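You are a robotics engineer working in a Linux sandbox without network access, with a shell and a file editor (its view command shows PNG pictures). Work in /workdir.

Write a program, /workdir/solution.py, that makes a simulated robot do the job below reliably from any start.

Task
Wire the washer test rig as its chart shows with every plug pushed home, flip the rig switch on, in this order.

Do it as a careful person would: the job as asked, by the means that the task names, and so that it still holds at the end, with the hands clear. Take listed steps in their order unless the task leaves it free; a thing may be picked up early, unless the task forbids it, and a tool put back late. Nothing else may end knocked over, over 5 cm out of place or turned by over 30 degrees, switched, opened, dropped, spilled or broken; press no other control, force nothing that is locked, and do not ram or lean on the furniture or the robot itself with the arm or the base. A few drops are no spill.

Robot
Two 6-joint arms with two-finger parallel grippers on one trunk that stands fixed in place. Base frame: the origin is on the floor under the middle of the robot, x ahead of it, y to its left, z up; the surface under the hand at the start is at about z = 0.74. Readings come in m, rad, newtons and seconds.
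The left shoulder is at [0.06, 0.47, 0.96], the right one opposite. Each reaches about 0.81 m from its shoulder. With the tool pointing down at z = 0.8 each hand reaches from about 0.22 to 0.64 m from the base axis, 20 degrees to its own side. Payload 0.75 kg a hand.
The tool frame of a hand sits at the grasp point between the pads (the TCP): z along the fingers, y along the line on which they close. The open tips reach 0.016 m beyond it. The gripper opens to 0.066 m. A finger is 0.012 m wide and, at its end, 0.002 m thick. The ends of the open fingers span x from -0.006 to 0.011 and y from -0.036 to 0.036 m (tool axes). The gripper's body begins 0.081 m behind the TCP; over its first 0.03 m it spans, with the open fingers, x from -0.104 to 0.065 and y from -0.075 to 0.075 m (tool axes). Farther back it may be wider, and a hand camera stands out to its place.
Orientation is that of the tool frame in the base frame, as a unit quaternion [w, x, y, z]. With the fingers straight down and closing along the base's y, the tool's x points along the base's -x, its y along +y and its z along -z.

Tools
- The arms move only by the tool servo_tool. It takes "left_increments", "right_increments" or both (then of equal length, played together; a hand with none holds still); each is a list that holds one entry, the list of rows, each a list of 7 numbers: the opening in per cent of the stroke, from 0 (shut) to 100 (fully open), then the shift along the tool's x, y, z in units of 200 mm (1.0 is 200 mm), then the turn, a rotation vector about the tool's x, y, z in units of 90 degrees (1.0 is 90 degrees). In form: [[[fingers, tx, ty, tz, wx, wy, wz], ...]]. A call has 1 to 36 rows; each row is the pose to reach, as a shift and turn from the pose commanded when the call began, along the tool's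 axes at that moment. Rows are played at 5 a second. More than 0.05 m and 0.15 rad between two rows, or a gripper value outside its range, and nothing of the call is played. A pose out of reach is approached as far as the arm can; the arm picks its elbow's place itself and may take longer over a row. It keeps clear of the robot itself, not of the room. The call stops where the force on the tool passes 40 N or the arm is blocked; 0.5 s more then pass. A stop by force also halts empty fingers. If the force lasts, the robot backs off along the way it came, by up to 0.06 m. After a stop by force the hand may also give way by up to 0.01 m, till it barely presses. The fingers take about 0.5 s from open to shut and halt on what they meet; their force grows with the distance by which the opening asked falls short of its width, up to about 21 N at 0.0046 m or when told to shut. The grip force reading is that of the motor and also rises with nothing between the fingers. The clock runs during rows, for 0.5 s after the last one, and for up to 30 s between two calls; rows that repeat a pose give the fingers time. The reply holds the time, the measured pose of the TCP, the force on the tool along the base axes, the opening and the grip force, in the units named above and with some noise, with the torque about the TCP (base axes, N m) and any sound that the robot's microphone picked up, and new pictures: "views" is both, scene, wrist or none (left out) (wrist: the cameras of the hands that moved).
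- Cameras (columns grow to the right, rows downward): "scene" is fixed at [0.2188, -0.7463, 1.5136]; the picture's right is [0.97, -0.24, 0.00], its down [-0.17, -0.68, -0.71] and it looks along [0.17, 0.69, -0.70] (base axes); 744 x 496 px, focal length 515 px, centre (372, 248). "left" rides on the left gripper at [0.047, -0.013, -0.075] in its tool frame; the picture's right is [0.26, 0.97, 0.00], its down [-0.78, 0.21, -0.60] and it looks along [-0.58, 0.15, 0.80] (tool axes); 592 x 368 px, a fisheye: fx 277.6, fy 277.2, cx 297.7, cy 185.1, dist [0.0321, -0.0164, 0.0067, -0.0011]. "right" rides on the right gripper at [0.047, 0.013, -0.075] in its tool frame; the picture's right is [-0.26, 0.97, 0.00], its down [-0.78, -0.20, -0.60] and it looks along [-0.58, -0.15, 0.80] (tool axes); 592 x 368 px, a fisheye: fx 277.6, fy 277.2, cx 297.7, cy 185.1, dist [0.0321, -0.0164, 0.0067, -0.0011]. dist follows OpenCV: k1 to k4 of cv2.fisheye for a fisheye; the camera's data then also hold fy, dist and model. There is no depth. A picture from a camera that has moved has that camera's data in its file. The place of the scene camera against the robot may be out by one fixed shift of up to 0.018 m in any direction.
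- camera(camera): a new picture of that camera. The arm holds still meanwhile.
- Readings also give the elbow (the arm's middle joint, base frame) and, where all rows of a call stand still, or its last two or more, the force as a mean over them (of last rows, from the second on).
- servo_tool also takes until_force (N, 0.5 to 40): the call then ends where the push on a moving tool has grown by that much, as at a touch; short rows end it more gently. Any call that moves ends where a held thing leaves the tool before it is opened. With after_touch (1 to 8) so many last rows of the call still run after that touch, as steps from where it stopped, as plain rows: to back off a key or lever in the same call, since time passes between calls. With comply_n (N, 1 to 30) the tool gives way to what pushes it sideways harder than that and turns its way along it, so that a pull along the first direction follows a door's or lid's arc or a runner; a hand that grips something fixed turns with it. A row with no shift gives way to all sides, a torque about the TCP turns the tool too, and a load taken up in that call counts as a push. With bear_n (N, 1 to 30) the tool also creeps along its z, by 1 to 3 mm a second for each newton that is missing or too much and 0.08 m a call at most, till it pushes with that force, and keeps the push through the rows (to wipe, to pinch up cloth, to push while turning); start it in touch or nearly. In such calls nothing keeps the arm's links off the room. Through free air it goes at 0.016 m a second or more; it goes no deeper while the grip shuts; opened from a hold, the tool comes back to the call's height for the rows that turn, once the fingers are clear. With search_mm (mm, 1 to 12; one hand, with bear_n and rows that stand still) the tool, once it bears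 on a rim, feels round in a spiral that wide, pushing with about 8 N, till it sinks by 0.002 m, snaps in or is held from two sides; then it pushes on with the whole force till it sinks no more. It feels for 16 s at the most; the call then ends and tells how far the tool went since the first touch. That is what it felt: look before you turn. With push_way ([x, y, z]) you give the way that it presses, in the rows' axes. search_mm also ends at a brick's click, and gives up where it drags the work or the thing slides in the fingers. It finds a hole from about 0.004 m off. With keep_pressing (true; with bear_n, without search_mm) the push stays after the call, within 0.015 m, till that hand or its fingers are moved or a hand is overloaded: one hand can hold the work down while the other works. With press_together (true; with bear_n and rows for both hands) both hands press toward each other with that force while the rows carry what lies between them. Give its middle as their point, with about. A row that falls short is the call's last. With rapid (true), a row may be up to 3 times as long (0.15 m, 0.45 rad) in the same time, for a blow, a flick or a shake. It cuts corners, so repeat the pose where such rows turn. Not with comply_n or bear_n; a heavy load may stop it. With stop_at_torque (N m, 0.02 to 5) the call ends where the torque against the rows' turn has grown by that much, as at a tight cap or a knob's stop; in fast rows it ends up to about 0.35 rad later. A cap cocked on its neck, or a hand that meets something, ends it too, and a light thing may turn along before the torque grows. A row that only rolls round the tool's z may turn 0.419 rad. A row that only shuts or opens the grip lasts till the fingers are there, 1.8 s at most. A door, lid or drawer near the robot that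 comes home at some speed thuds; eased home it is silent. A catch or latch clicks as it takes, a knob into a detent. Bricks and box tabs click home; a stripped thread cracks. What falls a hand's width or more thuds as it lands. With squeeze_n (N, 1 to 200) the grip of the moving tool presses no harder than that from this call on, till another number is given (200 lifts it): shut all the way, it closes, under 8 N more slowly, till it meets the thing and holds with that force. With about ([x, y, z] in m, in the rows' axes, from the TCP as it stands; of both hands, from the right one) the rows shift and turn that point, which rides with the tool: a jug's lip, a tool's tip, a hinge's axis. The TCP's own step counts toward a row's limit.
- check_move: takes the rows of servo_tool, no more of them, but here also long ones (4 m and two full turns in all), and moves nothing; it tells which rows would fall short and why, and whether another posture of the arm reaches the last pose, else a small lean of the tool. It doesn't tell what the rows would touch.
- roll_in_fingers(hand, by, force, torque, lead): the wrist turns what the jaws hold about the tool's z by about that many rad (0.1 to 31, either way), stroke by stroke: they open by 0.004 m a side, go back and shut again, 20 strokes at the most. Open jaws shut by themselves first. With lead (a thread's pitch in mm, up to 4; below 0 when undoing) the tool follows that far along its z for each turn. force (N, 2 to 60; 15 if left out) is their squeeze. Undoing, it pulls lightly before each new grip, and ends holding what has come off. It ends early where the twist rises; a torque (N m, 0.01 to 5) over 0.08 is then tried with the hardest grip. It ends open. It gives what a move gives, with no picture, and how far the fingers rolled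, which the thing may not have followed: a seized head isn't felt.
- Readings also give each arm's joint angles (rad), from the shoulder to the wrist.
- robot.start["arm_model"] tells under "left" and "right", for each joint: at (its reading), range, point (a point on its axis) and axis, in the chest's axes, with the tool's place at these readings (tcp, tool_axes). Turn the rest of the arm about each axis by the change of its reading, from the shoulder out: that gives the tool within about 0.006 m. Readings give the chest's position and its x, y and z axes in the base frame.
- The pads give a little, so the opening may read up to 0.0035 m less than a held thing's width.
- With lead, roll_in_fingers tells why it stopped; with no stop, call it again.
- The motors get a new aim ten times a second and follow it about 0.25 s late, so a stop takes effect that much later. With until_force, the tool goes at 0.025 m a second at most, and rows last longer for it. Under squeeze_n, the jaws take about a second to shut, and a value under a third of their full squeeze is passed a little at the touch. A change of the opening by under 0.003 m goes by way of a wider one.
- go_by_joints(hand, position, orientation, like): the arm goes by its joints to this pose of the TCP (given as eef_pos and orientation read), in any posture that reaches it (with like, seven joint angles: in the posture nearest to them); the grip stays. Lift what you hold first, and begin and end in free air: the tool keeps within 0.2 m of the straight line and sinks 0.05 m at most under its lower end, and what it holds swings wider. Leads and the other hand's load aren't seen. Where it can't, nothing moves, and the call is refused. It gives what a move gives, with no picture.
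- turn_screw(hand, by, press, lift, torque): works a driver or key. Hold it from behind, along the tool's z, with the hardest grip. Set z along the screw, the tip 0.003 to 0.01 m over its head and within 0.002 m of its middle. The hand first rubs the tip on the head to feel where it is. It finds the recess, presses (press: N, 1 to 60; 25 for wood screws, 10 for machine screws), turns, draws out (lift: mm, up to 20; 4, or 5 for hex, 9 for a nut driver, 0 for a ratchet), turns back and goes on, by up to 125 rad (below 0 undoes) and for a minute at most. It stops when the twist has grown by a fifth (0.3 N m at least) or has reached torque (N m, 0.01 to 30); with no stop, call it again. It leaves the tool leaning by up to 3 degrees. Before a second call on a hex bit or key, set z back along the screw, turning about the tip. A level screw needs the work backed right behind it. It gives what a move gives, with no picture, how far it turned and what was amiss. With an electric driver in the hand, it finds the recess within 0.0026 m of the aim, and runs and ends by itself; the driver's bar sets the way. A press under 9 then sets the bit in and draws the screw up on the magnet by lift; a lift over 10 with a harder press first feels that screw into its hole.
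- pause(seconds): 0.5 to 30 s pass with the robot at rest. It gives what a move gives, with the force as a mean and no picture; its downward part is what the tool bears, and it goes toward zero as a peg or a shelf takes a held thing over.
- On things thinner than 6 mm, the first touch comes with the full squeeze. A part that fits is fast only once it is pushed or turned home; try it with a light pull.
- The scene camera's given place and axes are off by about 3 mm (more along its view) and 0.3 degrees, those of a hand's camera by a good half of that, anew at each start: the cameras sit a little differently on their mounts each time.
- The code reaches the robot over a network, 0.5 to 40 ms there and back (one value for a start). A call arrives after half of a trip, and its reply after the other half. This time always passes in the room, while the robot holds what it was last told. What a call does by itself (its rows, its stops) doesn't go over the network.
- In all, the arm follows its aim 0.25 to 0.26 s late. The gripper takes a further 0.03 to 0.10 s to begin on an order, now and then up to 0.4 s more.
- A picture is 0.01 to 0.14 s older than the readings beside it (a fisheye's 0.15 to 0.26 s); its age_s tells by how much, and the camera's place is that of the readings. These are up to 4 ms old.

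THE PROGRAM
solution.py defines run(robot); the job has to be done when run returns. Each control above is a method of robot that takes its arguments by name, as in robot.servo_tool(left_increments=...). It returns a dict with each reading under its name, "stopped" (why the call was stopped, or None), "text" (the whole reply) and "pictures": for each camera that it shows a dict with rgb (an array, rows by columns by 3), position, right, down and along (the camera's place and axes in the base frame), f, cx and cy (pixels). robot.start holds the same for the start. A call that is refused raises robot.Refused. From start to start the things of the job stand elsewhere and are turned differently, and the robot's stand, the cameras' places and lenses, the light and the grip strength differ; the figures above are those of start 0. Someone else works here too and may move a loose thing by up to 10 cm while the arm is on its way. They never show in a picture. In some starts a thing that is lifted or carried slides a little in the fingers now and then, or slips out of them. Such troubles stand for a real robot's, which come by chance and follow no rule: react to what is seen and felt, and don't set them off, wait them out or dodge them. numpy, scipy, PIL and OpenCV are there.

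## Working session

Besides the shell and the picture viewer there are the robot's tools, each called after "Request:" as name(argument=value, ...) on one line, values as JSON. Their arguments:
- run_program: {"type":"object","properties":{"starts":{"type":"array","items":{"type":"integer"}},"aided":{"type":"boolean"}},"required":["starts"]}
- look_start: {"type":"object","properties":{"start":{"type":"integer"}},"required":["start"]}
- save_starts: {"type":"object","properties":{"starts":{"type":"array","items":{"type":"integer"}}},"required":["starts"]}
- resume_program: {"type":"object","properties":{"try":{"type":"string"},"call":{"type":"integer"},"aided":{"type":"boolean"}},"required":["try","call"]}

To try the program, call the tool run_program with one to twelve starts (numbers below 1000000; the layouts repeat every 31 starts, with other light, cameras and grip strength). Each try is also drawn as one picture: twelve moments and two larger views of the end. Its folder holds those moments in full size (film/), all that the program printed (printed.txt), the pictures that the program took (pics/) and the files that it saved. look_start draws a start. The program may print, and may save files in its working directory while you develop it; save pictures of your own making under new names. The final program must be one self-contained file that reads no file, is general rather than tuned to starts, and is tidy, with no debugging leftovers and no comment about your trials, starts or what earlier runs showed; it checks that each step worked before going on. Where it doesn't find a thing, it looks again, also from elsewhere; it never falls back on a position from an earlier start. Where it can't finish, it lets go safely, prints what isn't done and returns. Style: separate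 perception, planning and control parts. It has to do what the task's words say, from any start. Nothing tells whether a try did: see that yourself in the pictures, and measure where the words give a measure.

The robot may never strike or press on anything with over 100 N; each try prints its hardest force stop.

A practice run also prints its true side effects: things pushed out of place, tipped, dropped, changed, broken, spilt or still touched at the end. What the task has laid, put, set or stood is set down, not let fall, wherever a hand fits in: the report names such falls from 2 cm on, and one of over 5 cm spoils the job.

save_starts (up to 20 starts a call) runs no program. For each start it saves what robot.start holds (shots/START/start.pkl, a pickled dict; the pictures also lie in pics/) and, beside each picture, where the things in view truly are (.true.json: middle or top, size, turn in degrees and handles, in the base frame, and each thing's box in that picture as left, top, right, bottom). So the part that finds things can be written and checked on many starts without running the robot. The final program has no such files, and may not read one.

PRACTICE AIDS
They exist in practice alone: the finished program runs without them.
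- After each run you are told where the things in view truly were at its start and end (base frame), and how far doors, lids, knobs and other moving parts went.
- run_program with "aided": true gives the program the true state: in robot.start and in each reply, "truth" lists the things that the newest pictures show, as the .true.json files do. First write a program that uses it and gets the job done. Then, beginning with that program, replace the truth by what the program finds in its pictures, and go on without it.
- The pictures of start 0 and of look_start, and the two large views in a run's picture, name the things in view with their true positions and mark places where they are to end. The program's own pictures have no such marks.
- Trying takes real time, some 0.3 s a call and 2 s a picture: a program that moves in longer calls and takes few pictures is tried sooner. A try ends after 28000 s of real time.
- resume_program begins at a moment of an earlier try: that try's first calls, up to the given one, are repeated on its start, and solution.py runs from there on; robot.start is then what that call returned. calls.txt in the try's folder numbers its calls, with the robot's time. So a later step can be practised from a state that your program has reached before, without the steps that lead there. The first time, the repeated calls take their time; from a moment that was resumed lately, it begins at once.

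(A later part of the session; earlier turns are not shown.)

```bash
cd /workdir; cat src/p0_head.py; cat src/p3_plug.py
```

```text
"""Wire the washer test rig as its chart shows, then flip its switch on.

The hand cameras find the rig by its lettering, and the same sightings calibrate the arms.
Poses are 4x4 matrices.  Unless said otherwise they are in the rig's frame: the origin is on the
bench under the middle of the rig's front, x points into the rig, y to the left and z up.
A plug's frame sits in the middle of its body, with x toward its nose and y across its width.
"""
import copy
import itertools
from dataclasses import dataclass
from functools import cached_property, lru_cache

import cv2
import numpy as np
from numpy.linalg import inv, norm
from PIL import Image, ImageDraw
from scipy.spatial.transform import Rotation
import sys; sys.path.insert(0, '/workdir')  #dbg
from devtools import log, snap, Proxy  #dbg

# ======================================================================================
# Shapes of the things (m)
# ======================================================================================
BENCH_Z = 0.74
SOCKET_Z = 0.046
FRONT_Z = (0.016, 0.086)
CONTROLLER_HALF = 0.135
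CONTROLLER_SOCKETS = {letter: 0.110 - 0.044 * i for i, letter in enumerate("ABCDEF")}
PLATE_SOCKETS = (0.395, 0.295, 0.195, -0.195, -0.295, -0.395)
PLATE_HALF = 0.040
BOARD_FRONT = -0.012
PART_NAMES = ("DOOR LOCK", "DRAIN PUMP", "HEAT SENSOR", "INLET VALVE", "LEVEL SWITCH", "MOTOR")
HUES = {"RED": 1.5, "ORANGE": 27, "YELLOW": 55, "GREEN": 130, "BLUE": 220, "PURPLE": 278}
WOOD_HUE = 33
LEAD_LENGTHS = {"RED": 0.25, "ORANGE": 0.40, "YELLOW": 0.25, "GREEN": 0.41, "BLUE": 0.60, "PURPLE": 0.60}

PLUG_HALF = np.array([0.014, 0.010, 0.008])
PLUG_ROUNDING = 0.0023
NOSE_LENGTH = 0.012
BOOT_RADIUS = 0.004
TAIL_LENGTH = 0.026
NOSE_TIP = np.array([PLUG_HALF[0] + NOSE_LENGTH, 0, 0])

FULL_OPENING = 0.066
FINGERTIP = np.array([0.005, 0, 0.016])
FINGERTIP_HALF = 0.005
FINGER_CORNERS = np.array([[0.0101, side * FULL_OPENING / 2, 0.0147] for side in (-1, 1)])
CORNERS = np.array(list(itertools.product((-1, 1), repeat=3)))


class Trouble(Exception):
    """A step did not work."""


# ======================================================================================
# Geometry
# ======================================================================================
def pose(position=(0, 0, 0), turn=(0, 0, 0)):
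    """A pose from a position and a rotation vector or matrix."""
    result = np.eye(4)
    result[:3, 3] = position
    result[:3, :3] = turn if np.ndim(turn) == 2 else Rotation.from_rotvec(turn).as_matrix()
    return result


def apply(frame, points):
    return np.asarray(points) @ frame[:3, :3].T + frame[:3, 3]


def twist(frame):
    """Shift and rotation vector of a pose; the inverse of step()."""
    return np.r_[frame[:3, 3], Rotation.from_matrix(frame[:3, :3]).as_rotvec()]


def step(motion):
    return pose(motion[:3], motion[3:])


def unit(vectors):
    return vectors / (norm(vectors, axis=-1, keepdims=True) + 1e-12)


def axes_pose(position, axes):
    """A pose from its origin and its three, slightly rounded, axes."""
    return pose(position, Rotation.from_matrix(np.transpose(axes)).as_matrix())


def hand_pose(position, tilt, yaw=0.0):
    """The tool with its fingers down, leaning `tilt` degrees toward the heading `yaw`."""
    lean = Rotation.from_euler("ZY", [yaw, -tilt], degrees=True).as_matrix()
    return pose(position, lean @ np.diag([-1.0, 1.0, -1.0]))


def heading(frame):
    """Direction of a frame's x axis on the bench, in degrees."""
    return np.degrees(np.arctan2(frame[1, 0], frame[0, 0]))


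def level(frame):
    """A frame turned upright, with its place and heading kept."""
    return pose(frame[:3, 3], [0, 0, np.radians(heading(frame))])


def turn_rates(points, axes, about):
    """Twists (6 x n) of the frame `about`, in its own axes, for unit turns round the given lines."""
    own = about[:3, :3]
    return np.c_[np.cross(axes, about[:3, 3] - points) @ own, axes @ own].T


class Chain:
    """Forward and inverse kinematics of one arm, in the base frame."""

    def __init__(self, start, hand):
        model = start["arm_model"][hand]
        chest = axes_pose(start["chest position"], start["chest axes"])
        self.used = [i for i, axis in enumerate(model["axis"]) if norm(axis) > 0.5]
        self.axes = unit(np.array(model["axis"])[self.used]) @ chest[:3, :3].T
        self.points = apply(chest, np.array(model["point"])[self.used])
        self.rest = np.array(model["at"])[self.used]
        self.low, self.high = np.array(model["range"])[self.used].T
        self.rest_tool = chest @ axes_pose(model["tcp"], model["tool_axes"])

    def lines(self, joints):
        """The tool's pose, and a point and the direction of each joint's axis."""
        turns = Rotation.from_rotvec(self.axes * (joints - self.rest)[:, None]).as_matrix()
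        moved, points, axes = np.eye(4), [], []
        for point, axis, turn in zip(self.points, self.axes, turns):
            points.append(apply(moved, point))
            axes.append(moved[:3, :3] @ axis)
            moved = moved @ pose(point - turn @ point, turn)
        return moved @ self.rest_tool, np.array(points), np.array(axes)

    def tool(self, joints):
        return self.lines(joints)[0]

    def solve(self, goal, guess):
        """Joint angles near `guess` that put the tool at `goal`, or None."""
        joints = np.array(guess, float)
        for _ in range(40):
            tool, points, axes = self.lines(joints)
            error = twist(inv(tool) @ goal)
            if norm(error) < 1e-5:
                return joints
            change = np.linalg.lstsq(turn_rates(points, axes, tool), error, rcond=1e-3)[0]
            joints += change * min(1, 0.3 / np.abs(change).max())
        return None

    def room(self, joints):
        """How far each joint is from the ends of its range."""
        return np.minimum(joints - self.low, self.high - joints)

    def reach(self, goal):
        """Joint angles for `goal` with the elbow up and the wrist bent downward, or None."""
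        away = goal[:3, 3] - 0.2 * goal[:3, 2] - self.points[0]
        joints = self.solve(goal, [-np.arctan2(away[1], away[0]), 0.7, 1.3, 0, 1, -np.arctan2(away[1], away[0])])
        if joints is None:
            return None
        if joints[4] < 0:
            joints = joints * [1, 1, 1, 1, -1, 1] + [0, 0, 0, np.pi, 0, np.pi]
        return (joints + np.pi) % (2 * np.pi) - np.pi


# ======================================================================================
# Perception: plugs
# ======================================================================================
def bench_white(view):
    """The colour that grey has in this picture, taken from the bench; None if too little shows."""
    x, y = np.meshgrid(np.arange(-0.18, -0.02, 0.006), np.arange(-0.5, 0.5, 0.006))
    pixels = view.project(np.c_[x.ravel(), y.ravel(), 0 * x.ravel()])
    columns, rows = pixels[view.shows(pixels)].astype(int).T
    colours = view.rgb[rows, columns].astype(np.float32)
    top = colours.max(1)
    colours = colours[(top > 60) & (top < 250) & (colours.min(1) > 0.6 * top)]
    return np.median(colours / colours.mean(1, keepdims=True), 0) if len(colours) > 50 else None


def colour_strength(view, colour):
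    """How much of a lead's colour each pixel holds; 0 for greys."""
    pure = cv2.cvtColor(np.float32([[[HUES[colour], 1, 1]]]), cv2.COLOR_HSV2RGB)[0, 0]
    return (view.rgb / view.white @ unit(pure - pure.mean())).astype(np.float32)


def plug_outline(eye, boot=True):
    """The rim of a plug's coloured body as seen from `eye`, all in the plug's frame.

    Returns points, the directions that lead out of the colour there, and the rim's own directions.
    """
    core = PLUG_HALF - PLUG_ROUNDING
    points, outward, along = [], [], []
    for a, b, c in ((0, 1, 2), (1, 2, 0), (2, 0, 1)):
        for sign_b, sign_c in itertools.product((-1, 1), repeat=2):
            corner = np.zeros(3)
            corner[[b, c]] = sign_b * core[b], sign_c * core[c]
            normal = unit(np.cross(np.eye(3)[a], corner - eye))
            normal *= np.sign(normal[b] * sign_b)
            if normal[c] * sign_c > 0:
                for place in np.linspace(-core[a], core[a], int(core[a] / 0.0007)):
                    points.append(corner + np.eye(3)[a] * place + PLUG_ROUNDING * normal)
                    outward.append(normal)
                    along.append(np.eye(3)[a])
    points, outward, along = np.array(points), np.array(outward), np.array(along)
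    if not boot or eye[0] > -PLUG_HALF[0]:
        return points, outward, along
    tail = np.outer(PLUG_HALF[0] + np.linspace(0, 0.025, 12), [-1, 0, 0])
    free = norm(np.cross(unit(points - eye)[:, None], tail - eye), axis=-1).min(1) > BOOT_RADIUS + 0.0004
    angles = np.arctan2(eye[2], eye[1]) + np.linspace(-1.2, 1.2, 12 if eye[0] < -0.035 else 0)
    ring = np.c_[0 * angles, np.cos(angles), np.sin(angles)]
    return (np.r_[points[free], BOOT_RADIUS * ring - [PLUG_HALF[0], 0, 0]], np.r_[outward[free], -ring],
            np.r_[along[free], np.cross(ring, [1, 0, 0])])


def find_rim(view, strength, plug, reach):
    """Seek the colour's rim across a plug's expected outline.

    Returns the outline's points, the picture's normals there, the rim's pixels and which were found.
    """
    points, outward, along = plug_outline(apply(inv(plug), view.pose[:3, 3]))
    pixels = view.project(apply(plug, points))
    normals = unit(view.project(apply(plug, points + 1e-4 * along)) - pixels)[:, ::-1] * [1, -1]
    normals *= np.sign(((view.project(apply(plug, points + 1e-4 * outward)) - pixels) * normals).sum(1))[:, None]
    offsets = np.arange(-reach - 2, reach + 2.01, 0.25)
    profiles = sample(strength, pixels[:, None] + offsets[:, None] * normals[:, None])
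    windows = np.lib.stride_tricks.sliding_window_view(profiles, 17, axis=1)
    inside, outside = windows[..., :3].mean(-1), windows[..., -3:].mean(-1)
    fall = np.maximum(inside - outside, 1e-3)
    sharpness = (windows[..., 6] - windows[..., 10]) / (fall + 6) * ((outside < 0.7 * inside) & (fall > 5))
    best = np.arange(len(points)), sharpness.argmax(1)
    covered = np.clip((windows[best] - outside[best][:, None]) / fall[best][:, None], 0, 1).sum(1)
    rim = pixels + (offsets[best[1]] + (covered - 0.5) * 0.25)[:, None] * normals
    return points, normals, rim, (sharpness[best] > 0.15) & view.shows(rim, 3)


@dataclass
class Plug:
    """A plug as seen: `fit` is the share of its outline that the picture bears out."""
    colour: str
    pose: np.ndarray
    fit: float = 1

    @property
    def at(self):
        return self.pose[:3, 3]

    @property
    def is_on_side(self):
        return abs(self.pose[2, 2]) < abs(self.pose[2, 1])

    @property
    def is_raised(self):
        return self.at[2] > 0.014


def fit_plug(view, colour, strength, guess, spread):
    """Fit a plug's outline to a picture; `spread` tells how far each part of its twist may stray."""
    plug = guess
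    for reach in (4, 4, 3, 2, 1.5):
        points, normals, rim, found = find_rim(view, strength, plug, reach)
        for _ in range(3):
            misses = ((rim - view.project(apply(plug, points))) * normals).sum(1)
            moved = [((rim - view.project(apply(plug @ step(1e-6 * motion), points))) * normals).sum(1)
                     for motion in np.eye(6)]
            rates = (misses - np.array(moved)).T / 1e-6
            weight = found / 0.5 ** 2 / (1 + (misses / (0.4 * reach)) ** 2) ** 2
            known = rates.T @ (rates * weight[:, None]) + np.diag(spread ** -2)
            pull = rates.T @ (weight * misses) - twist(inv(guess) @ plug) / spread ** 2
            plug = plug @ step(np.linalg.solve(known, pull))
    hidden = ~found & (sample(view.other_colours(colour), view.project(apply(plug, points))) > 0.5)
    borne_out = found / (1 + (misses / 0.9) ** 4)
    return Plug(colour, plug, borne_out.sum() / (len(points) - min(hidden.sum(), len(points) / 3)))


def best_placing(view, mask, plugs, shifts):
    """Of some poses, each tried at some shifts, the one whose outline suits a mask best."""
    best = (-np.inf, None)
    for plug in plugs:
        points, outward, _ = plug_outline(apply(inv(plug), view.pose[:3, 3]), boot=False)
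        inner, outer = (sample(mask, view.project(apply(plug, points[::2] + outward[::2] * side) + shifts[:, None]))
                        for side in (-0.0015, 0.0015))
        scores = (inner - outer).mean(1)
        if scores.max() > best[0]:
            best = scores.max(), pose(shifts[scores.argmax()]) @ plug
    return best[1]


def tail_evidence(view, mask, plug):
    """How much the rear end of a plug's pose looks like a tail: a black boot, then the cable."""
    brightness = view.rgb.max(-1).astype(np.float32)
    boot = sample(brightness, view.project(apply(plug, np.outer(np.linspace(0.015, 0.025, 11), [-1, 0, 0]))))
    around = sample(brightness, view.project(plug[:3, 3] + grid_shifts(*np.eye(3)[:2], 0.03, 0.006)))
    cable = [[[-0.024 - x, x * slant, -0.001] for slant in np.linspace(-0.4, 0.4, 7)] for x in (0.006, 0.009, 0.012)]
    darkness = 1 - np.sort(boot)[:3].mean() / max(np.percentile(around, 75), 1)
    return np.clip(darkness, 0, 1) + sample(mask, view.project(apply(plug, cable))).max(1).mean()


def grid_shifts(first, second, reach, size):
    steps = np.arange(-reach, reach + size / 2, size)
    return np.array([a * first + b * second for a in steps for b in steps])


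LYING_SPREAD = np.array([0.01, 0.01, 0.001, 0.03, 0.03, 0.3])
TUMBLED_SPREAD = np.array([0.01, 0.01, 0.01, 0.3, 0.3, 0.3])
HELD_SPREAD = np.array([0.006, 0.001, 0.004, 0.01, 0.15, 0.01])


def colour_lumps(view, colour, height):
    """Places before the rig, at a height, where a colour with any lead across it is too thick to be a cable."""
    bridged = cv2.morphologyEx(view.masks[colour], cv2.MORPH_CLOSE, np.ones((15, 15)))
    mask = np.maximum(view.masks[colour], bridged * view.other_colours(colour))
    thickness = cv2.distanceTransform(mask.astype(np.uint8), cv2.DIST_L2, 5)
    rows, columns = np.nonzero(thickness > 1.5)
    rays = view.rays(np.c_[columns, rows])
    ranges = (view.pose[2, 3] - height) / np.maximum(-rays[:, 2], 0.15)
    places = view.pose[:3, 3] + rays * ranges[:, None]
    radii = thickness[rows, columns] * ranges / view.focal[0]
    beside = np.abs(places[:, 1]) > max(PLATE_SOCKETS) + PLATE_HALF + 0.03
    radii *= (rays[:, 2] < -0.15) & (places[:, 0] < np.where(beside, 0.08, BOARD_FRONT - 0.006)) & (radii < 0.016)
    radii *= norm(places[:, :2], axis=1) < 0.75
    lumps = []
    while len(radii) and radii.max() > 0.0048 and len(lumps) < 6:
        lumps.append(places[radii.argmax()])
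        radii *= norm(places - lumps[-1], axis=1) > 0.022
    return lumps


def fit_loose_plug(view, colour, places, turns, spread, shift=0.0015):
    """Fit a plug from the best of some places and turns (yaw, pitch, roll), and tell its tail from its nose."""
    mask, strength = view.masks[colour], colour_strength(view, colour)
    turns = Rotation.from_euler("ZYX", turns, degrees=True).as_matrix()
    guess = best_placing(view, mask, [pose(place, turn) for place in places for turn in turns],
                         grid_shifts(*np.eye(3)[:2], 0.009, shift))
    plug = fit_plug(view, colour, strength, guess, spread)
    reverse = plug.pose @ pose(turn=np.pi * np.eye(3)[1 + np.abs(plug.pose[2, 1:3]).argmax()])
    if tail_evidence(view, mask, reverse) > tail_evidence(view, mask, plug.pose) + 0.4:
        return fit_plug(view, colour, strength, reverse, spread)
    return plug


def lying_plug(view, colour, lump):
    """A lump taken for a plug that lies on the bench, flat or on a side."""
    yaws = range(-90, 90, 15)
    flat = fit_loose_plug(view, colour, [(*lump[:2], PLUG_HALF[2])], [(yaw, 0, 0) for yaw in yaws], LYING_SPREAD)
    if flat.fit > 0.85:
        return flat
    on_side = fit_loose_plug(view, colour, [(*lump[:2], PLUG_HALF[1])], [(yaw, 0, 90) for yaw in yaws],
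                             LYING_SPREAD[[0, 2, 1, 3, 5, 4]])
    return on_side if on_side.fit > flat.fit + 0.15 else flat


def tumbled_plug(view, colour, lump):
    """A lump taken for a plug that leans on something or hangs on another lead."""
    ray = lump - view.pose[:3, 3]
    places = [lump + ray * (height - lump[2]) / ray[2] for height in (0.016, 0.03)]
    strength, fits = colour_strength(view, colour), []
    for pitch, roll in itertools.product((-40, -15, 15), (-60, -30, 0, 30, 60, 90)):
        turns = [(yaw, pitch, roll) for yaw in range(-80, 100, 20)]
        guess = fit_loose_plug(view, colour, places, turns, TUMBLED_SPREAD, 0.003)
        fits.append(fit_plug(view, colour, strength, guess.pose, TUMBLED_SPREAD))
    return max(fits, key=lambda plug: plug.fit)


def has_its_colour(view, plug):
    """Whether a plug's body shows more of its own colour than of any other."""
    body = view.project(apply(plug.pose, CORNERS[:, None] * np.linspace(0.1, 0.7, 4)[:, None] * PLUG_HALF))
    return max(HUES, key=lambda colour: sample(view.masks[colour], body).mean()) == plug.colour


def in_line(view, first, second):
    """Whether two places would be taken for each other in a picture."""
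    return norm(np.cross(unit(first - view.pose[:3, 3]), second - view.pose[:3, 3])) < 0.015


def loose_plugs(view, colour, tumbled_within):
    """The plugs of a colour that lie on the bench and, up to a distance, those that have come to rest above it."""
    fits = [lying_plug(view, colour, lump) for lump in colour_lumps(view, colour, 0.010)]
    for lump in colour_lumps(view, colour, 0.03) if tumbled_within else ():
        to_beat = max([plug.fit + 0.12 for plug in fits if in_line(view, plug.at, lump)] + [0.75])
        if to_beat < 0.92 and norm(lump - view.pose[:3, 3]) < tumbled_within:
            plug = tumbled_plug(view, colour, lump)
            if plug.fit > to_beat and PLUG_HALF[2] < plug.at[2] < SOCKET_Z and plug.at[0] < -0.02:
                fits = [plug] + [other for other in fits if not in_line(view, other.at, lump)]
    plugs = []
    for plug in fits:
        if plug.fit > 0.5 and has_its_colour(view, plug) and all(norm(plug.at - other.at) > 0.015 for other in plugs):
            plugs.append(plug)
    return plugs


def held_plug(view, colour, expected):
    """The plug between the fingers, which may have slid or pivoted from where it is expected."""
    strength = colour_strength(view, colour)
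    shifts = grid_shifts(expected[:3, 0], expected[:3, 2], 0.012, 0.001)
    best = fit_plug(view, colour, strength, expected, HELD_SPREAD)
    for pitch in (0, -6, 6, -14, 14, -24, 24, -36, 36):
        if abs(pitch) > 6 and best.fit > 0.75:
            break
        guess = best_placing(view, view.masks[colour], [expected @ pose(turn=[0, np.radians(pitch), 0])], shifts)
        best = max(best, fit_plug(view, colour, strength, guess, HELD_SPREAD), key=lambda plug: plug.fit)
    return best


SEATED_SPREAD = np.array([0.006, 0.001, 0.001, 0.03, 0.03, 0.03])


def seated_plug(view, colour, home):
    """The plug in or partly in the socket where `home` is its place."""
    strength = colour_strength(view, colour)
    fits = [fit_plug(view, colour, strength, pose([-out, 0, 0]) @ home, SEATED_SPREAD) for out in (0, 0.004, 0.008)]
    return fits[0] if fits[0].fit > 0.8 else max(fits, key=lambda plug: plug.fit)


def room_beside(view, plug):
    """How much free bench there is to the left and to the right of a plug, before another lead."""
    widths = np.arange(0.001, 0.02, 0.001)
    room = []
    for side in (1, -1):
        strip = [[[x, side * (PLUG_HALF[1] + width), -0.003] for x in np.linspace(-0.007, 0.007, 8)]
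                 for width in widths]
        taken = sample(view.other_colours(plug.colour), view.project(apply(level(plug.pose), strip))) > 0.5
        room.append(min(widths[taken.sum(1) > 1], default=widths[-1]))
    return room


def clutter(view, plug):
    """The share of the bench under and round a plug's pose that other leads take up."""
    patch = apply(plug.pose, grid_shifts(*np.eye(3)[:2], 0.02, 0.002) - [0, 0, 0.004])
    return sample(view.other_colours(plug.colour), view.project(patch)).mean()


def leads_over(views, plug, heights, half_width, rear=-0.05):
    """The points round a lying plug, at some heights over its middle, that all pictures give to another lead."""
    grid = np.meshgrid(np.arange(rear, 0.04, 0.002), np.arange(-half_width, half_width + 0.001, 0.002), heights)
    points = apply(level(plug.pose), np.stack(grid, -1))
    pixels = [view.project(points) for view in views]
    taken = [np.all([sample(view.masks[colour], at) > 0.3 for view, at in zip(views, pixels)], 0)
             for colour in HUES if colour != plug.colour]
    return points[np.any(taken, 0)]


def lead_lies_along(view, plug):
    """Whether another lead runs along a plug's top, so that it would end up between the fingers."""
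    top = [[[x, y, PLUG_HALF[2] + 0.0025] for y in np.linspace(-0.007, 0.007, 15)] for x in (-0.008, -0.003, 0.002, 0.007)]
    return (sample(view.other_colours(plug.colour), view.project(apply(plug.pose, top))).sum(1) > 2.5).all()


def nose_is_covered(view, plug):
    """Whether another lead lies on or just before a plug's nose, and might be lifted with it."""
    return len(leads_over([view], plug, [0.006], 0.006, rear=0.008)) > 3
```

```bash
cd /workdir; cat src/p2_rig.py; cat src/p4_chart.py
```

```text
# ======================================================================================
# Perception: pictures, and the rig's front in them
# ======================================================================================
class View:
    """One picture of a hand's fisheye camera; `pose` is set once the rig is known."""

    def __init__(self, picture):
        self.rgb = picture["rgb"]
        self.grey = cv2.cvtColor(self.rgb, cv2.COLOR_RGB2GRAY).astype(np.float32)
        self.focal = np.array([picture["f"], picture["fy"]])
        self.centre = np.array([picture["cx"], picture["cy"]])
        self.distortion = picture["dist"]
        self.read = axes_pose(picture["position"], [picture[k] for k in ("right", "down", "along")])
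        self.pose = None
        self.white = None

    def _stretch(self, angle):
        return 1 + sum(k * angle ** (2 * i + 2) for i, k in enumerate(self.distortion))

    def pixels(self, points):
        """Pixels of points given in the camera's own frame."""
        radius = np.hypot(points[..., 0], points[..., 1]) + 1e-12
        angle = np.arctan2(radius, points[..., 2])
        return points[..., :2] * (angle * self._stretch(angle) / radius)[..., None] * self.focal + self.centre

    def project(self, points):
        return self.pixels(apply(inv(self.pose), points))

    def rays(self, pixels):
        """Unit directions, in the rig's frame, that the pixels look along."""
        offset = (np.asarray(pixels) - self.centre) / self.focal
        angle = radius = norm(offset, axis=-1, keepdims=True)
        for _ in range(5):
            angle = radius / self._stretch(angle)
        return np.concatenate([unit(offset) * np.sin(angle), np.cos(angle)], -1) @ self.pose[:3, :3].T

    def pixel_rates(self, points):
        """Pixels of camera-frame points, and how they move (n x 2 x 6) as the camera does."""
        here = self.pixels(points)
        moved = [self.pixels(apply(step(-1e-6 * motion), points)) for motion in np.eye(6)]
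        return here, (np.stack(moved, -1) - here[..., None]) / 1e-6

    def shows(self, pixels, margin=1):
        size = np.array(self.grey.shape[::-1])
        in_frame = ((pixels > margin) & (pixels < size - 1 - margin)).all(-1)
        return in_frame & (norm(pixels - self.centre, axis=-1) < size[0] / 2 - margin)

    @cached_property
    def masks(self):
        """For each lead's colour: 1 where the picture has it, else 0."""
        balanced = cv2.GaussianBlur(self.rgb / self.white, (0, 0), 0.6).astype(np.float32)
        hue, saturation, value = cv2.split(cv2.cvtColor(balanced, cv2.COLOR_RGB2HSV))
        gaps = {colour: np.abs((hue - middle + 180) % 360 - 180) for colour, middle in HUES.items()}
        least = np.minimum(np.min(list(gaps.values()), 0), 25)
        wood = (np.abs(hue - WOOD_HUE) < 4) & (saturation < 0.52)
        vivid = (saturation > 0.38) & (saturation * value > 9) & ~wood
        return {colour: (vivid & (gap <= least)).astype(np.float32) for colour, gap in gaps.items()}

    def other_colours(self, colour):
        return np.max([mask for other, mask in self.masks.items() if other != colour], 0)


def sample(image, pixels):
    """An image's values at a grid or a list of pixels."""
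    grid = pixels.reshape(-1, pixels.shape[-2], 2).astype(np.float32)
    return cv2.remap(image, grid, None, cv2.INTER_CUBIC).reshape(pixels.shape[:-1] + image.shape[2:])


def find_mount(views, tool):
    """The tool's pose in its camera's frame, from pictures of the open fingers and the tool's read pose.

    The fingers stay dark while the bench moves behind them, so the brightest of all shows their tips.
    """
    view, mount = views[-1], inv(views[-1].read) @ tool
    grey = np.max([view.grey for view in views], 0)
    window = np.stack(np.meshgrid(*[np.arange(-16, 16, 0.2)] * 2), -1)
    corners, found = apply(mount, FINGER_CORNERS), []
    for corner, side in zip(corners, np.sign(FINGER_CORNERS[:, 1])):
        expected, beyond = view.pixels(np.array([corner, corner + mount[:3, :3] @ [0.001, -0.0006 * side, 0.001]]))
        seen = sample(grey, expected + window)
        _, patches = cv2.connectedComponents(np.uint8(seen < np.mean(np.percentile(seen, [5, 60]))))
        dark = window[patches == 1 + np.bincount(patches.ravel(), minlength=2)[1:].argmax()]
        found.append(expected + dark[(dark @ (beyond - expected)).argmax()])
    shift = np.zeros(3)
    for _ in range(3):
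        pixels, rates = view.pixel_rates(corners + shift)
        shift -= np.linalg.lstsq(rates[..., :3].reshape(4, 3), (found - pixels).ravel(), rcond=None)[0]
    plausible = norm(shift) < 0.008 and np.abs(found - pixels).max() < 1.2
    log("mount", shift @ mount[:3, :3] * 1000, np.abs(found - pixels).max())  #dbg
    return pose(shift * plausible) @ mount


ART_SCALE = 10000
ART_BORDER = 100
DARK_PAINT, LIGHT_PAINT, INK = 0.25, 0.8, 0.1


@dataclass
class Mark:
    """A patch of the rig's front: its middle, its half size and a drawing with a border round it."""
    at: np.ndarray
    half: np.ndarray
    art: np.ndarray


def make_mark(y, z, art, margin):
    half = (np.array(art.shape[::-1]) / 2 - ART_BORDER) / ART_SCALE + margin
    return Mark(np.array([0, y, z]), half, art.astype(np.float32))


def socket_mark(y, paint):
    art = np.pad(np.full((94, 134), INK), 5, constant_values=0.42)
    return make_mark(y, SOCKET_Z, np.pad(art, ART_BORDER, constant_values=paint), 0.0025)


def word_marks(word, y, z, height, ink, paint, pieces):
    art = np.pad(paint + (ink - paint) * lettering(word, height * ART_SCALE), ART_BORDER, constant_values=paint)
    width = art.shape[1] - 2 * ART_BORDER
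    cuts = np.linspace(0, width, pieces + 1).astype(int)
    return [make_mark(y + (width - a - b) / 2 / ART_SCALE, z, art[:, a:b + 2 * ART_BORDER], 0.0018)
            for a, b in zip(cuts, cuts[1:])]


def label_marks(name, y, pieces=2):
    """A part's name as it is printed on its plate, in one line or two."""
    words = name.split()
    if len(words) == 1:
        return word_marks(name, y, SOCKET_Z + 0.0262, 0.0116, INK, LIGHT_PAINT, 2 * pieces - 1)
    return [mark for word, above in zip(words, (0.0323, 0.0200))
            for mark in word_marks(word, y, SOCKET_Z + above, 0.0077, INK, LIGHT_PAINT, pieces)]


def plain_marks():
    """What every such rig shows: the sockets and the controller's letters."""
    marks = [socket_mark(y, LIGHT_PAINT) for y in PLATE_SOCKETS]
    for letter, y in CONTROLLER_SOCKETS.items():
        marks.append(socket_mark(y, DARK_PAINT))
        marks += word_marks(letter, y, SOCKET_Z + 0.0262, 0.0156, LIGHT_PAINT, DARK_PAINT, 1)
    return marks


def peak(scores):
    """Place (to a fraction of a cell) and value of a score map's best, or None if it is on the rim."""
    _, best, _, (x, y) = cv2.minMaxLoc(scores)
    if not (0 < x < scores.shape[1] - 1 and 0 < y < scores.shape[0] - 1):
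        return None
    near = scores[y - 1:y + 2, x - 1:x + 2]
    mixed = (near[0, 0] + near[2, 2] - near[0, 2] - near[2, 0]) / 4
    curve = np.array([[near[1] @ [1, -2, 1], mixed], [mixed, near[:, 1] @ [1, -2, 1]]])
    if np.linalg.det(curve) < 1e-7:
        return None
    slope = np.array([near[1, 2] - near[1, 0], near[2, 1] - near[0, 1]]) / 2
    return np.array([x, y]) - np.clip(np.linalg.solve(curve, slope), -1, 1), best


def match_mark(view, mark, radius):
    """Seek a mark within `radius` pixels of where it is expected: (pixel, likeness) or None."""
    probes = view.project(mark.at - [[0, 0, 0], [0, 0.001, 0], [0, 0, 0.001]])
    scale = (probes[1:] - probes[0]).T * 1000
    if not view.shows(probes[0], 4) or np.linalg.svd(scale)[1][1] < 200:
        return None
    cell = 0.8 / norm(scale, axis=0)
    half = np.round(mark.half / cell).astype(int)
    if half.min() < 3:
        return None
    reach = np.minimum(np.ceil(radius * norm(inv(scale), axis=1) / cell), 60).astype(int) + 1
    across, down = np.meshgrid(*[np.arange(-n, n + 1) * size for n, size in zip(half + reach, cell)])
    seen = sample(view.grey, view.project(mark.at - np.stack([0 * across, across, down], -1)))

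    zoom = cell * ART_SCALE
    art = cv2.GaussianBlur(mark.art, (0, 0), sigmaX=0.4 * zoom[0], sigmaY=0.4 * zoom[1])
    corner = (np.array(art.shape[::-1]) - 1) / 2 - (half + 4) * zoom
    art = cv2.warpAffine(art, np.c_[np.diag(zoom), corner], tuple(2 * half + 9),
                         flags=cv2.INTER_LINEAR | cv2.WARP_INVERSE_MAP, borderMode=cv2.BORDER_REPLICATE)
    spread = np.stack(np.meshgrid(np.arange(-4, 5), np.arange(-4, 5)), -1) @ (scale * cell).T
    lens_blur = np.exp(-(spread ** 2).sum(-1) / 0.72)
    art = cv2.filter2D(art, -1, lens_blur / lens_blur.sum())[4:-4, 4:-4]

    found = peak(cv2.matchTemplate(seen, art, cv2.TM_CCOEFF_NORMED))
    return found and (view.project(mark.at - [0, *((found[0] - reach) * cell)]), found[1])


@dataclass
class Matches:
    """Marks found in a picture: their places on the rig, their pixels and the pixels' spread."""
    points: np.ndarray
    pixels: np.ndarray
    spread: np.ndarray

    def only(self, keep):
        return Matches(self.points[keep], self.pixels[keep], self.spread[keep])

    def misses(self, view):
        return norm(self.pixels - view.project(self.points), axis=1)


def fit_camera(view, expected, doubt, matches):
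    """Move view.pose to agree with the matches and with the expected pose; returns the doubt left."""
    for turn in range(8):
        pixels, rates = view.pixel_rates(apply(inv(view.pose), matches.points))
        misses = matches.pixels - pixels
        weight = 1 / (matches.spread ** 2 + (turn > 1) * (misses ** 2).sum(1) / 4)
        known = inv(doubt) + np.einsum("n,nai,naj->ij", weight, rates, rates)
        pull = np.einsum("n,nai,na->i", weight, rates, misses) - inv(doubt) @ twist(inv(expected) @ view.pose)
        view.pose = view.pose @ step(np.linalg.solve(known, pull))
    return inv(known)


def agreeing(view, doubt, matches):
    """The largest set of the matches that one move of the camera explains."""
    pixels, rates = view.pixel_rates(apply(inv(view.pose), matches.points))
    misses = matches.pixels - pixels
    sets = []
    for pair in itertools.combinations_with_replacement(np.argsort(matches.spread)[:10], 2):
        both = rates[list(pair)].reshape(4, 6)
        move = doubt @ both.T @ inv(both @ doubt @ both.T + np.eye(4)) @ misses[list(pair)].ravel()
        sets.append(norm(misses - rates @ move, axis=1) < 3)
    return matches.only(max(sets, key=lambda keep: (1 / matches.spread[keep]).sum()))


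def locate_camera(view, expected, doubt, marks):
    """Set view.pose from the marks, given a guess and its covariance; returns the good matches."""
    view.pose, left = expected, doubt
    points = np.array([mark.at for mark in marks])
    for turn in range(3):
        rates = view.pixel_rates(apply(inv(view.pose), points))[1]
        radii = np.clip(3 * np.sqrt(np.einsum("nai,ij,naj->n", rates, left, rates)), 2, 35)
        found = [match_mark(view, mark, radius) for mark, radius in zip(marks, radii)]
        good = [i for i, match in enumerate(found) if match and match[1] > 0.75]
        matches = Matches(points[good], np.array([found[i][0] for i in good]).reshape(-1, 2),
                          np.array([1.6 - 1.5 * found[i][1] for i in good]))
        if not good:
            view.pose = expected
            break
        if turn == 0:
            matches = agreeing(view, doubt, matches)
            matches.spread *= 3
        left = fit_camera(view, expected, doubt, matches)
    return matches.only(matches.misses(view) < 0.8)


def fine_detail(log_image):
    return np.tanh(4 * (cv2.GaussianBlur(log_image, (0, 0), 1) - cv2.GaussianBlur(log_image, (0, 0), 4)))


def coarse_drawing(boxes, marks, cell):
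    """A face drawn coarsely from its boxes (y from, y to, z from, z to, paint) and its marks.

    Returns the drawing and its upper left corner (y, z).
    """
    right, left, bottom, top = (pick(box[i] for box in boxes) for i, pick in enumerate((min, max, min, max)))
    y, z = np.meshgrid(np.arange(left + cell, right - cell, -cell / 4), np.arange(top + cell, bottom - cell, -cell / 4))
    drawing = np.full(y.shape, 0.35, np.float32)
    for y_from, y_to, z_from, z_to, paint in boxes:
        drawing[(y > y_from) & (y < y_to) & (z > z_from) & (z < z_to)] = paint
    for mark in marks:
        on = (np.abs(y - mark.at[1]) < mark.half[0]) & (np.abs(z - mark.at[2]) < mark.half[1])
        rows = mark.art.shape[0] / 2 - (z[on] - mark.at[2]) * ART_SCALE
        columns = mark.art.shape[1] / 2 - (y[on] - mark.at[1]) * ART_SCALE
        drawing[on] = mark.art[rows.astype(int), columns.astype(int)]
    coarse = cv2.resize(drawing, None, fx=0.25, fy=0.25, interpolation=cv2.INTER_AREA)
    return fine_detail(np.log(coarse)), np.array([left, top]) + cell


def search_face(view, boxes, marks, planes, cell, slack):
    """Sweep planes of the base frame for a face, which may lie `slack` (y, z) off their origins.

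    Sets view.pose, in the face's frame, and returns the matches.
    """
    drawing, corner = coarse_drawing(boxes, marks, cell)
    log_grey = np.log(cv2.GaussianBlur(view.grey, (0, 0), 0.6) + 15)
    y, z = np.meshgrid(*[np.arange(edge + room, edge - cell * size - room, -cell)
                         for edge, room, size in zip(corner, slack, drawing.shape[::-1])])
    wall = np.stack([0 * y, y, z], -1).astype(np.float32)
    guesses = []
    for plane in planes:
        pixels = view.pixels(apply((inv(view.read) @ plane).astype(np.float32), wall))
        seen = fine_detail(sample(log_grey, pixels)) * view.shows(pixels, 6)
        _, score, _, place = cv2.minMaxLoc(cv2.matchTemplate(seen, drawing, cv2.TM_CCORR))
        guesses.append((score, plane @ pose([0, *(slack - np.array(place) * cell)])))
    results = []
    for _, face in sorted(guesses, key=lambda guess: -guess[0])[:8]:
        matches = locate_camera(view, inv(face) @ view.read, np.diag([0.012] * 3 + [0.04] * 3) ** 2, marks)
        results.append((matches, view.pose))
    matches, view.pose = max(results, key=lambda result: len(result[0].points))
    return matches


def search_rig(view, marks):
    """Seek the rig's front anywhere before the robot."""
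    boxes = [(-CONTROLLER_HALF, CONTROLLER_HALF, *FRONT_Z, DARK_PAINT)]
    boxes += [(y - PLATE_HALF, y + PLATE_HALF, *FRONT_Z, LIGHT_PAINT) for y in PLATE_SOCKETS]
    planes = [pose([x, 0, BENCH_Z], [0, 0, yaw])
              for x in np.arange(0.42, 0.66, 0.015) for yaw in np.radians(np.arange(-20, 21, 2))]
    return search_face(view, boxes, marks, planes, 0.002, (0.3, 0.02))


def best_name(view, marks_of, radius, least):
    """The part's name whose marks clearly suit the picture best, or None."""
    scores = {}
    for name in PART_NAMES:
        found = [match_mark(view, mark, radius) for mark in marks_of(name)]
        scores[name] = min(match[1] if match else 0 for match in found)
    best, second = sorted(scores, key=scores.get, reverse=True)[:2]
    return best if scores[best] > max(least, scores[second] + 0.1) else None


def read_label(view, y):
    """The name on the plate at `y`, or None if this picture doesn't tell."""
    return best_name(view, lambda name: label_marks(name, y, pieces=1), 1.5, 0.85)


class Calibration:
    """Where the rig stands and how each arm's readings are off, fitted to all sightings of the rig.

    The unknowns: the rig's x, y, z and yaw, and for each arm six joint offsets and the twist of
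    its camera on the mount.
    """
    ARM_SPREAD = [0.02, 0.01, 0.01, 0.08, 0.08, 0.08] + [0.002] * 3 + [0.004] * 3
    PICTURE_DOUBT = np.diag([0.0003] * 3 + [0.0012] * 3) ** 2
    MEMORY = 60

    def __init__(self, chains):
        self.chains = chains
        self.slots = {hand: 4 + 12 * i + np.arange(12) for i, hand in enumerate(chains)}
        self.spread = np.array([0.3, 0.3, 0.003, 0.3] + self.ARM_SPREAD * len(chains))
        self.prior = np.r_[0.5, 0, BENCH_Z, np.zeros(len(self.spread) - 3)]
        self.values = self.prior.copy()
        self.doubt = np.diag(self.spread ** 2)
        self.sightings = []

    @property
    def rig(self):
        """The rig's pose in the base frame."""
        return pose(self.values[:3], [0, 0, self.values[3]])

    def offsets(self, hand):
        return self.values[self.slots[hand][:6]]

    def tool(self, hand, joints):
        """Where the tool truly is at these joint readings."""
        return inv(self.rig) @ self.chains[hand].tool(joints + self.offsets(hand))

    def camera(self, hand, joints, read):
        """Where a camera that is read to be at `read` truly is, and how that changes (6 x n) with the unknowns."""
        chain, slot = self.chains[hand], self.slots[hand]
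        tool, points, axes = chain.lines(joints + self.offsets(hand))
        camera = tool @ inv(chain.tool(joints)) @ read @ step(self.values[slot[6:]])
        rates = np.zeros((6, len(self.values)))
        rates[:3, :3] = -camera[:3, :3].T
        rates[:, 3:4] = -turn_rates(self.values[None, :3], np.eye(3)[2:], camera)
        rates[:, slot] = np.c_[turn_rates(points, axes, camera), np.eye(6)]
        return inv(self.rig) @ camera, rates

    def expect(self, hand, joints, view):
        """The camera's likely pose and its covariance."""
        camera, rates = self.camera(hand, joints, view.read)
        return camera, rates @ self.doubt @ rates.T + 4 * self.PICTURE_DOUBT

    def add(self, hand, joints, view, matches):
        """Take in a picture whose pose was fitted to these matches."""
        pixels, rates = view.pixel_rates(apply(inv(view.pose), matches.points))
        rates = rates.reshape(-1, 6)
        weight = inv(np.diag(np.repeat(matches.spread, 2) ** 2) + rates @ self.PICTURE_DOUBT @ rates.T)
        pull = rates.T @ weight @ (matches.pixels - pixels).ravel()
        self.sightings.append((hand, joints, view.read, view.pose, rates.T @ weight @ rates, pull))
        self.sightings = self.sightings[-self.MEMORY:]
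        self._refit()

    def _refit(self):
        for _ in range(10):
            known = np.diag(self.spread ** -2)
            total = (self.prior - self.values) / self.spread ** 2
            for hand, joints, read, fitted, strength, pull in self.sightings:
                camera, rates = self.camera(hand, joints, read)
                known += rates.T @ strength @ rates
                total += rates.T @ (pull - strength @ twist(inv(fitted) @ camera))
            self.doubt = inv(known)
            change = self.doubt @ total
            self.values += change
            if np.abs(change).max() < 0.002:
                break


# ======================================================================================
# Perception: the chart
# ======================================================================================
# On the chart's face, from the middle of its foot: rows of a letter, a colour bar and a part's name.
CHART_HALF, CHART_HEIGHT, CHART_LEAN = 0.21, 0.298, 30
CHART_ROWS = {letter: 0.2425 - 0.0371 * i for i, letter in enumerate(CONTROLLER_SOCKETS)}
CHART_TILE, CHART_BAR, CHART_NAME = (0.159, 0.196), (0.014, 0.1535), (-0.195, 0.0015)


def line_width(text, height):
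    return lettering(text, 100).shape[1] * height / 100


def line_marks(text, left, z, height, ink, paint, pieces):
    return word_marks(text, left - line_width(text, height) / 2, z, height, ink, paint, pieces)


def chart_name_marks(name, z):
    height = min(0.0214, (CHART_NAME[1] - CHART_NAME[0]) / line_width(name, 1))
    return line_marks(name, CHART_NAME[1], z, height, INK, LIGHT_PAINT, 3)[:2]


def search_chart(view):
    """Seek the chart behind the rig by its title and its letters; sets view.pose in its frame."""
    boxes = [(-CHART_HALF, CHART_HALF, 0.035, 0.265, LIGHT_PAINT),
             (-CHART_HALF, CHART_HALF, 0.265, CHART_HEIGHT, DARK_PAINT)]
    marks = line_marks("TEST RIG WIRING", 0.197, 0.2825, 0.0197, LIGHT_PAINT, DARK_PAINT, 6)
    for letter, z in CHART_ROWS.items():
        boxes += [(*CHART_TILE, z - 0.0155, z + 0.0155, DARK_PAINT), (*CHART_BAR, z - 0.0115, z + 0.0115, 0.45),
                  (*CHART_NAME, z - 0.0107, z + 0.0107, 0.5)]
        marks += word_marks(letter, np.mean(CHART_TILE), z, 0.0214, LIGHT_PAINT, DARK_PAINT, 1)
    planes = [pose([x, 0, BENCH_Z], Rotation.from_euler("ZY", [yaw, CHART_LEAN], degrees=True).as_matrix())
              for x in np.arange(0.62, 0.86, 0.02) for yaw in range(-20, 21, 4)]
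    return search_face(view, boxes, marks, planes, 0.003, (0.3, 0.05))


class Chart:
    """The colours and the parts' names by letter, gathered from as many pictures as it takes.

    `y` tells where along the rig the chart's writing has its middle.
    """

    def __init__(self):
        self.colours, self.names = {}, {}
        self.y = 0.0

    def is_read(self):
        return len(set(self.colours.values())) == len(set(self.names.values())) == len(CHART_ROWS)

    def read(self, placed, rig):
        """Take in what a picture shows clearly, given the rig's pose in the base frame."""
        view = copy.copy(placed)
        view.read = rig @ placed.pose
        if len(search_chart(view).points) < 6:
            return
        self.y = apply(placed.pose @ inv(view.pose), [0, 0.01, CHART_HEIGHT / 2])[1]
        for letter, z in CHART_ROWS.items():
            bar = view.project(np.array([[0, y, z] for y in np.linspace(*CHART_BAR, 30)[[2, 3, 4, -5, -4, -3]]]))
            shares = {colour: sample(mask, bar).mean() for colour, mask in view.masks.items()}
            if max(shares.values()) > 0.8:
                self.colours[letter] = max(shares, key=shares.get)
            if name := best_name(view, lambda part: chart_name_marks(part, z), 5, 0.75):
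                self.names[letter] = name


# ======================================================================================
# Perception: the switch
# ======================================================================================
LEVER_PIVOT = np.array([0.035, -0.060, 0.088])
LEVER_HALF = np.array([0.003, 0.005, 0.0085])
LEVER_THROW = np.radians(30)
LEVER_PLATE_HALF = np.array([0.0105, 0.008, 0.001])


def silhouette(view, points):
    sheet = np.zeros(view.grey.shape, np.uint8)
    return cv2.fillConvexPoly(sheet, cv2.convexHull(np.int32(16 * view.project(points))), 1, shift=4) > 0


def switch_is_on(view):
    """Whether the red lever shows where it leans when it is on."""
    lever = CORNERS * LEVER_HALF + [0, 0, LEVER_HALF[2]]
    off, on = (silhouette(view, apply(pose(LEVER_PIVOT, [0, lean, 0]), lever)) for lean in (-LEVER_THROW, LEVER_THROW))
    telling = on & ~off & ~silhouette(view, LEVER_PIVOT + CORNERS * LEVER_PLATE_HALF)
    log("   switch", view.masks["RED"][telling].mean(), telling.sum())  #dbg
    return view.masks["RED"][telling].sum() > 0.6 * max(telling.sum(), 50)


# ======================================================================================
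# Perception: what is known of the bench
# ======================================================================================
@dataclass
class Socket:
    """A socket, the colour of the plug that belongs in it, and how far the work on it has got."""
    name: str
    y: float
    colour: str
    filled: bool = False
    latched: bool = False
    tries: int = 0
    setbacks: int = 0
    wipes: int = 0

    @property
    def home(self):
        """The pose of a plug that is pushed home in it."""
        return pose([-PLUG_HALF[0], self.y, SOCKET_Z])

    def has_home(self, plug):
        """Whether a plug shows at home; one that was heard to snap in is either that or well out."""
        return plug.fit > 0.6 and plug.at[0] > -PLUG_HALF[0] - (0.0035 if self.latched else 0.0022)


class Eyes:
    """Places the hands' pictures against the rig, and remembers the labels and loose plugs in them."""

    def __init__(self, calibration):
        self.calibration = calibration
        self.marks = plain_marks()
        self.plates = {}
        self.whites = {}
        self.loose = {colour: [] for colour in HUES}

    def has_found_rig(self, hand):
        return hand in self.whites

    def place(self, hand, joints, picture):
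        """The picture as a View with its pose; None if this hand has yet to find the rig."""
        view = View(picture)
        if self.has_found_rig(hand):
            matches = locate_camera(view, *self.calibration.expect(hand, joints, view), self.marks)
        else:
            matches = search_rig(view, self.marks)
            if len(matches.points) < 7 or np.ptp(matches.points[:, 1]) < 0.12:
                return None
        if len(matches.points):
            self.calibration.add(hand, joints, view, matches)
        for y in set(PLATE_SOCKETS) - set(self.plates.values()):
            if (name := read_label(view, y)) and name not in self.plates:
                self.plates[name] = y
                self.marks += label_marks(name, y)
        white = bench_white(view)
        view.white = self.whites[hand] = self.whites.get(hand, np.ones(3)) if white is None else white
        view.n = len(matches.points)  #dbg
        return view

    def note_plugs(self, view, sockets):
        """Remember the loose plugs in a picture, the latest sightings first."""
        for colour in HUES:
            filled = [socket for socket in sockets if socket.colour == colour and socket.filled]
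            if wanted := 2 - len(filled):
                seen = [plug for plug in loose_plugs(view, colour, 0.35 * (colour in self.missing(sockets)))
                        if plug.fit > 0.65 and not any(in_line(view, plug.at, socket.home[:3, 3]) for socket in filled)]
                seen.sort(key=lambda plug: -plug.fit)
                earlier = self.loose[colour]
                for plug in seen:
                    earlier = without_nearest(earlier, plug.at, 0.05 if len(seen + earlier) <= wanted else 0.15)
                self.loose[colour] = (seen + earlier)[:wanted]

    def missing(self, sockets):
        """The colours of which fewer loose plugs are known than there are empty sockets."""
        return [colour for colour, plugs in self.loose.items()
                if len(plugs) < sum(socket.colour == colour and not socket.filled for socket in sockets)]

    def forget(self, plug):
        self.loose[plug.colour] = without_nearest(self.loose[plug.colour], plug.at, 0.05)


def nearest(plugs, place, within):
    near = [plug for plug in plugs if norm(plug.at - place) < within]
    return min(near, key=lambda plug: norm(plug.at - place), default=None)


def without_nearest(plugs, place, within):
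    gone = nearest(plugs, place, within)
    return [plug for plug in plugs if plug is not gone]
```

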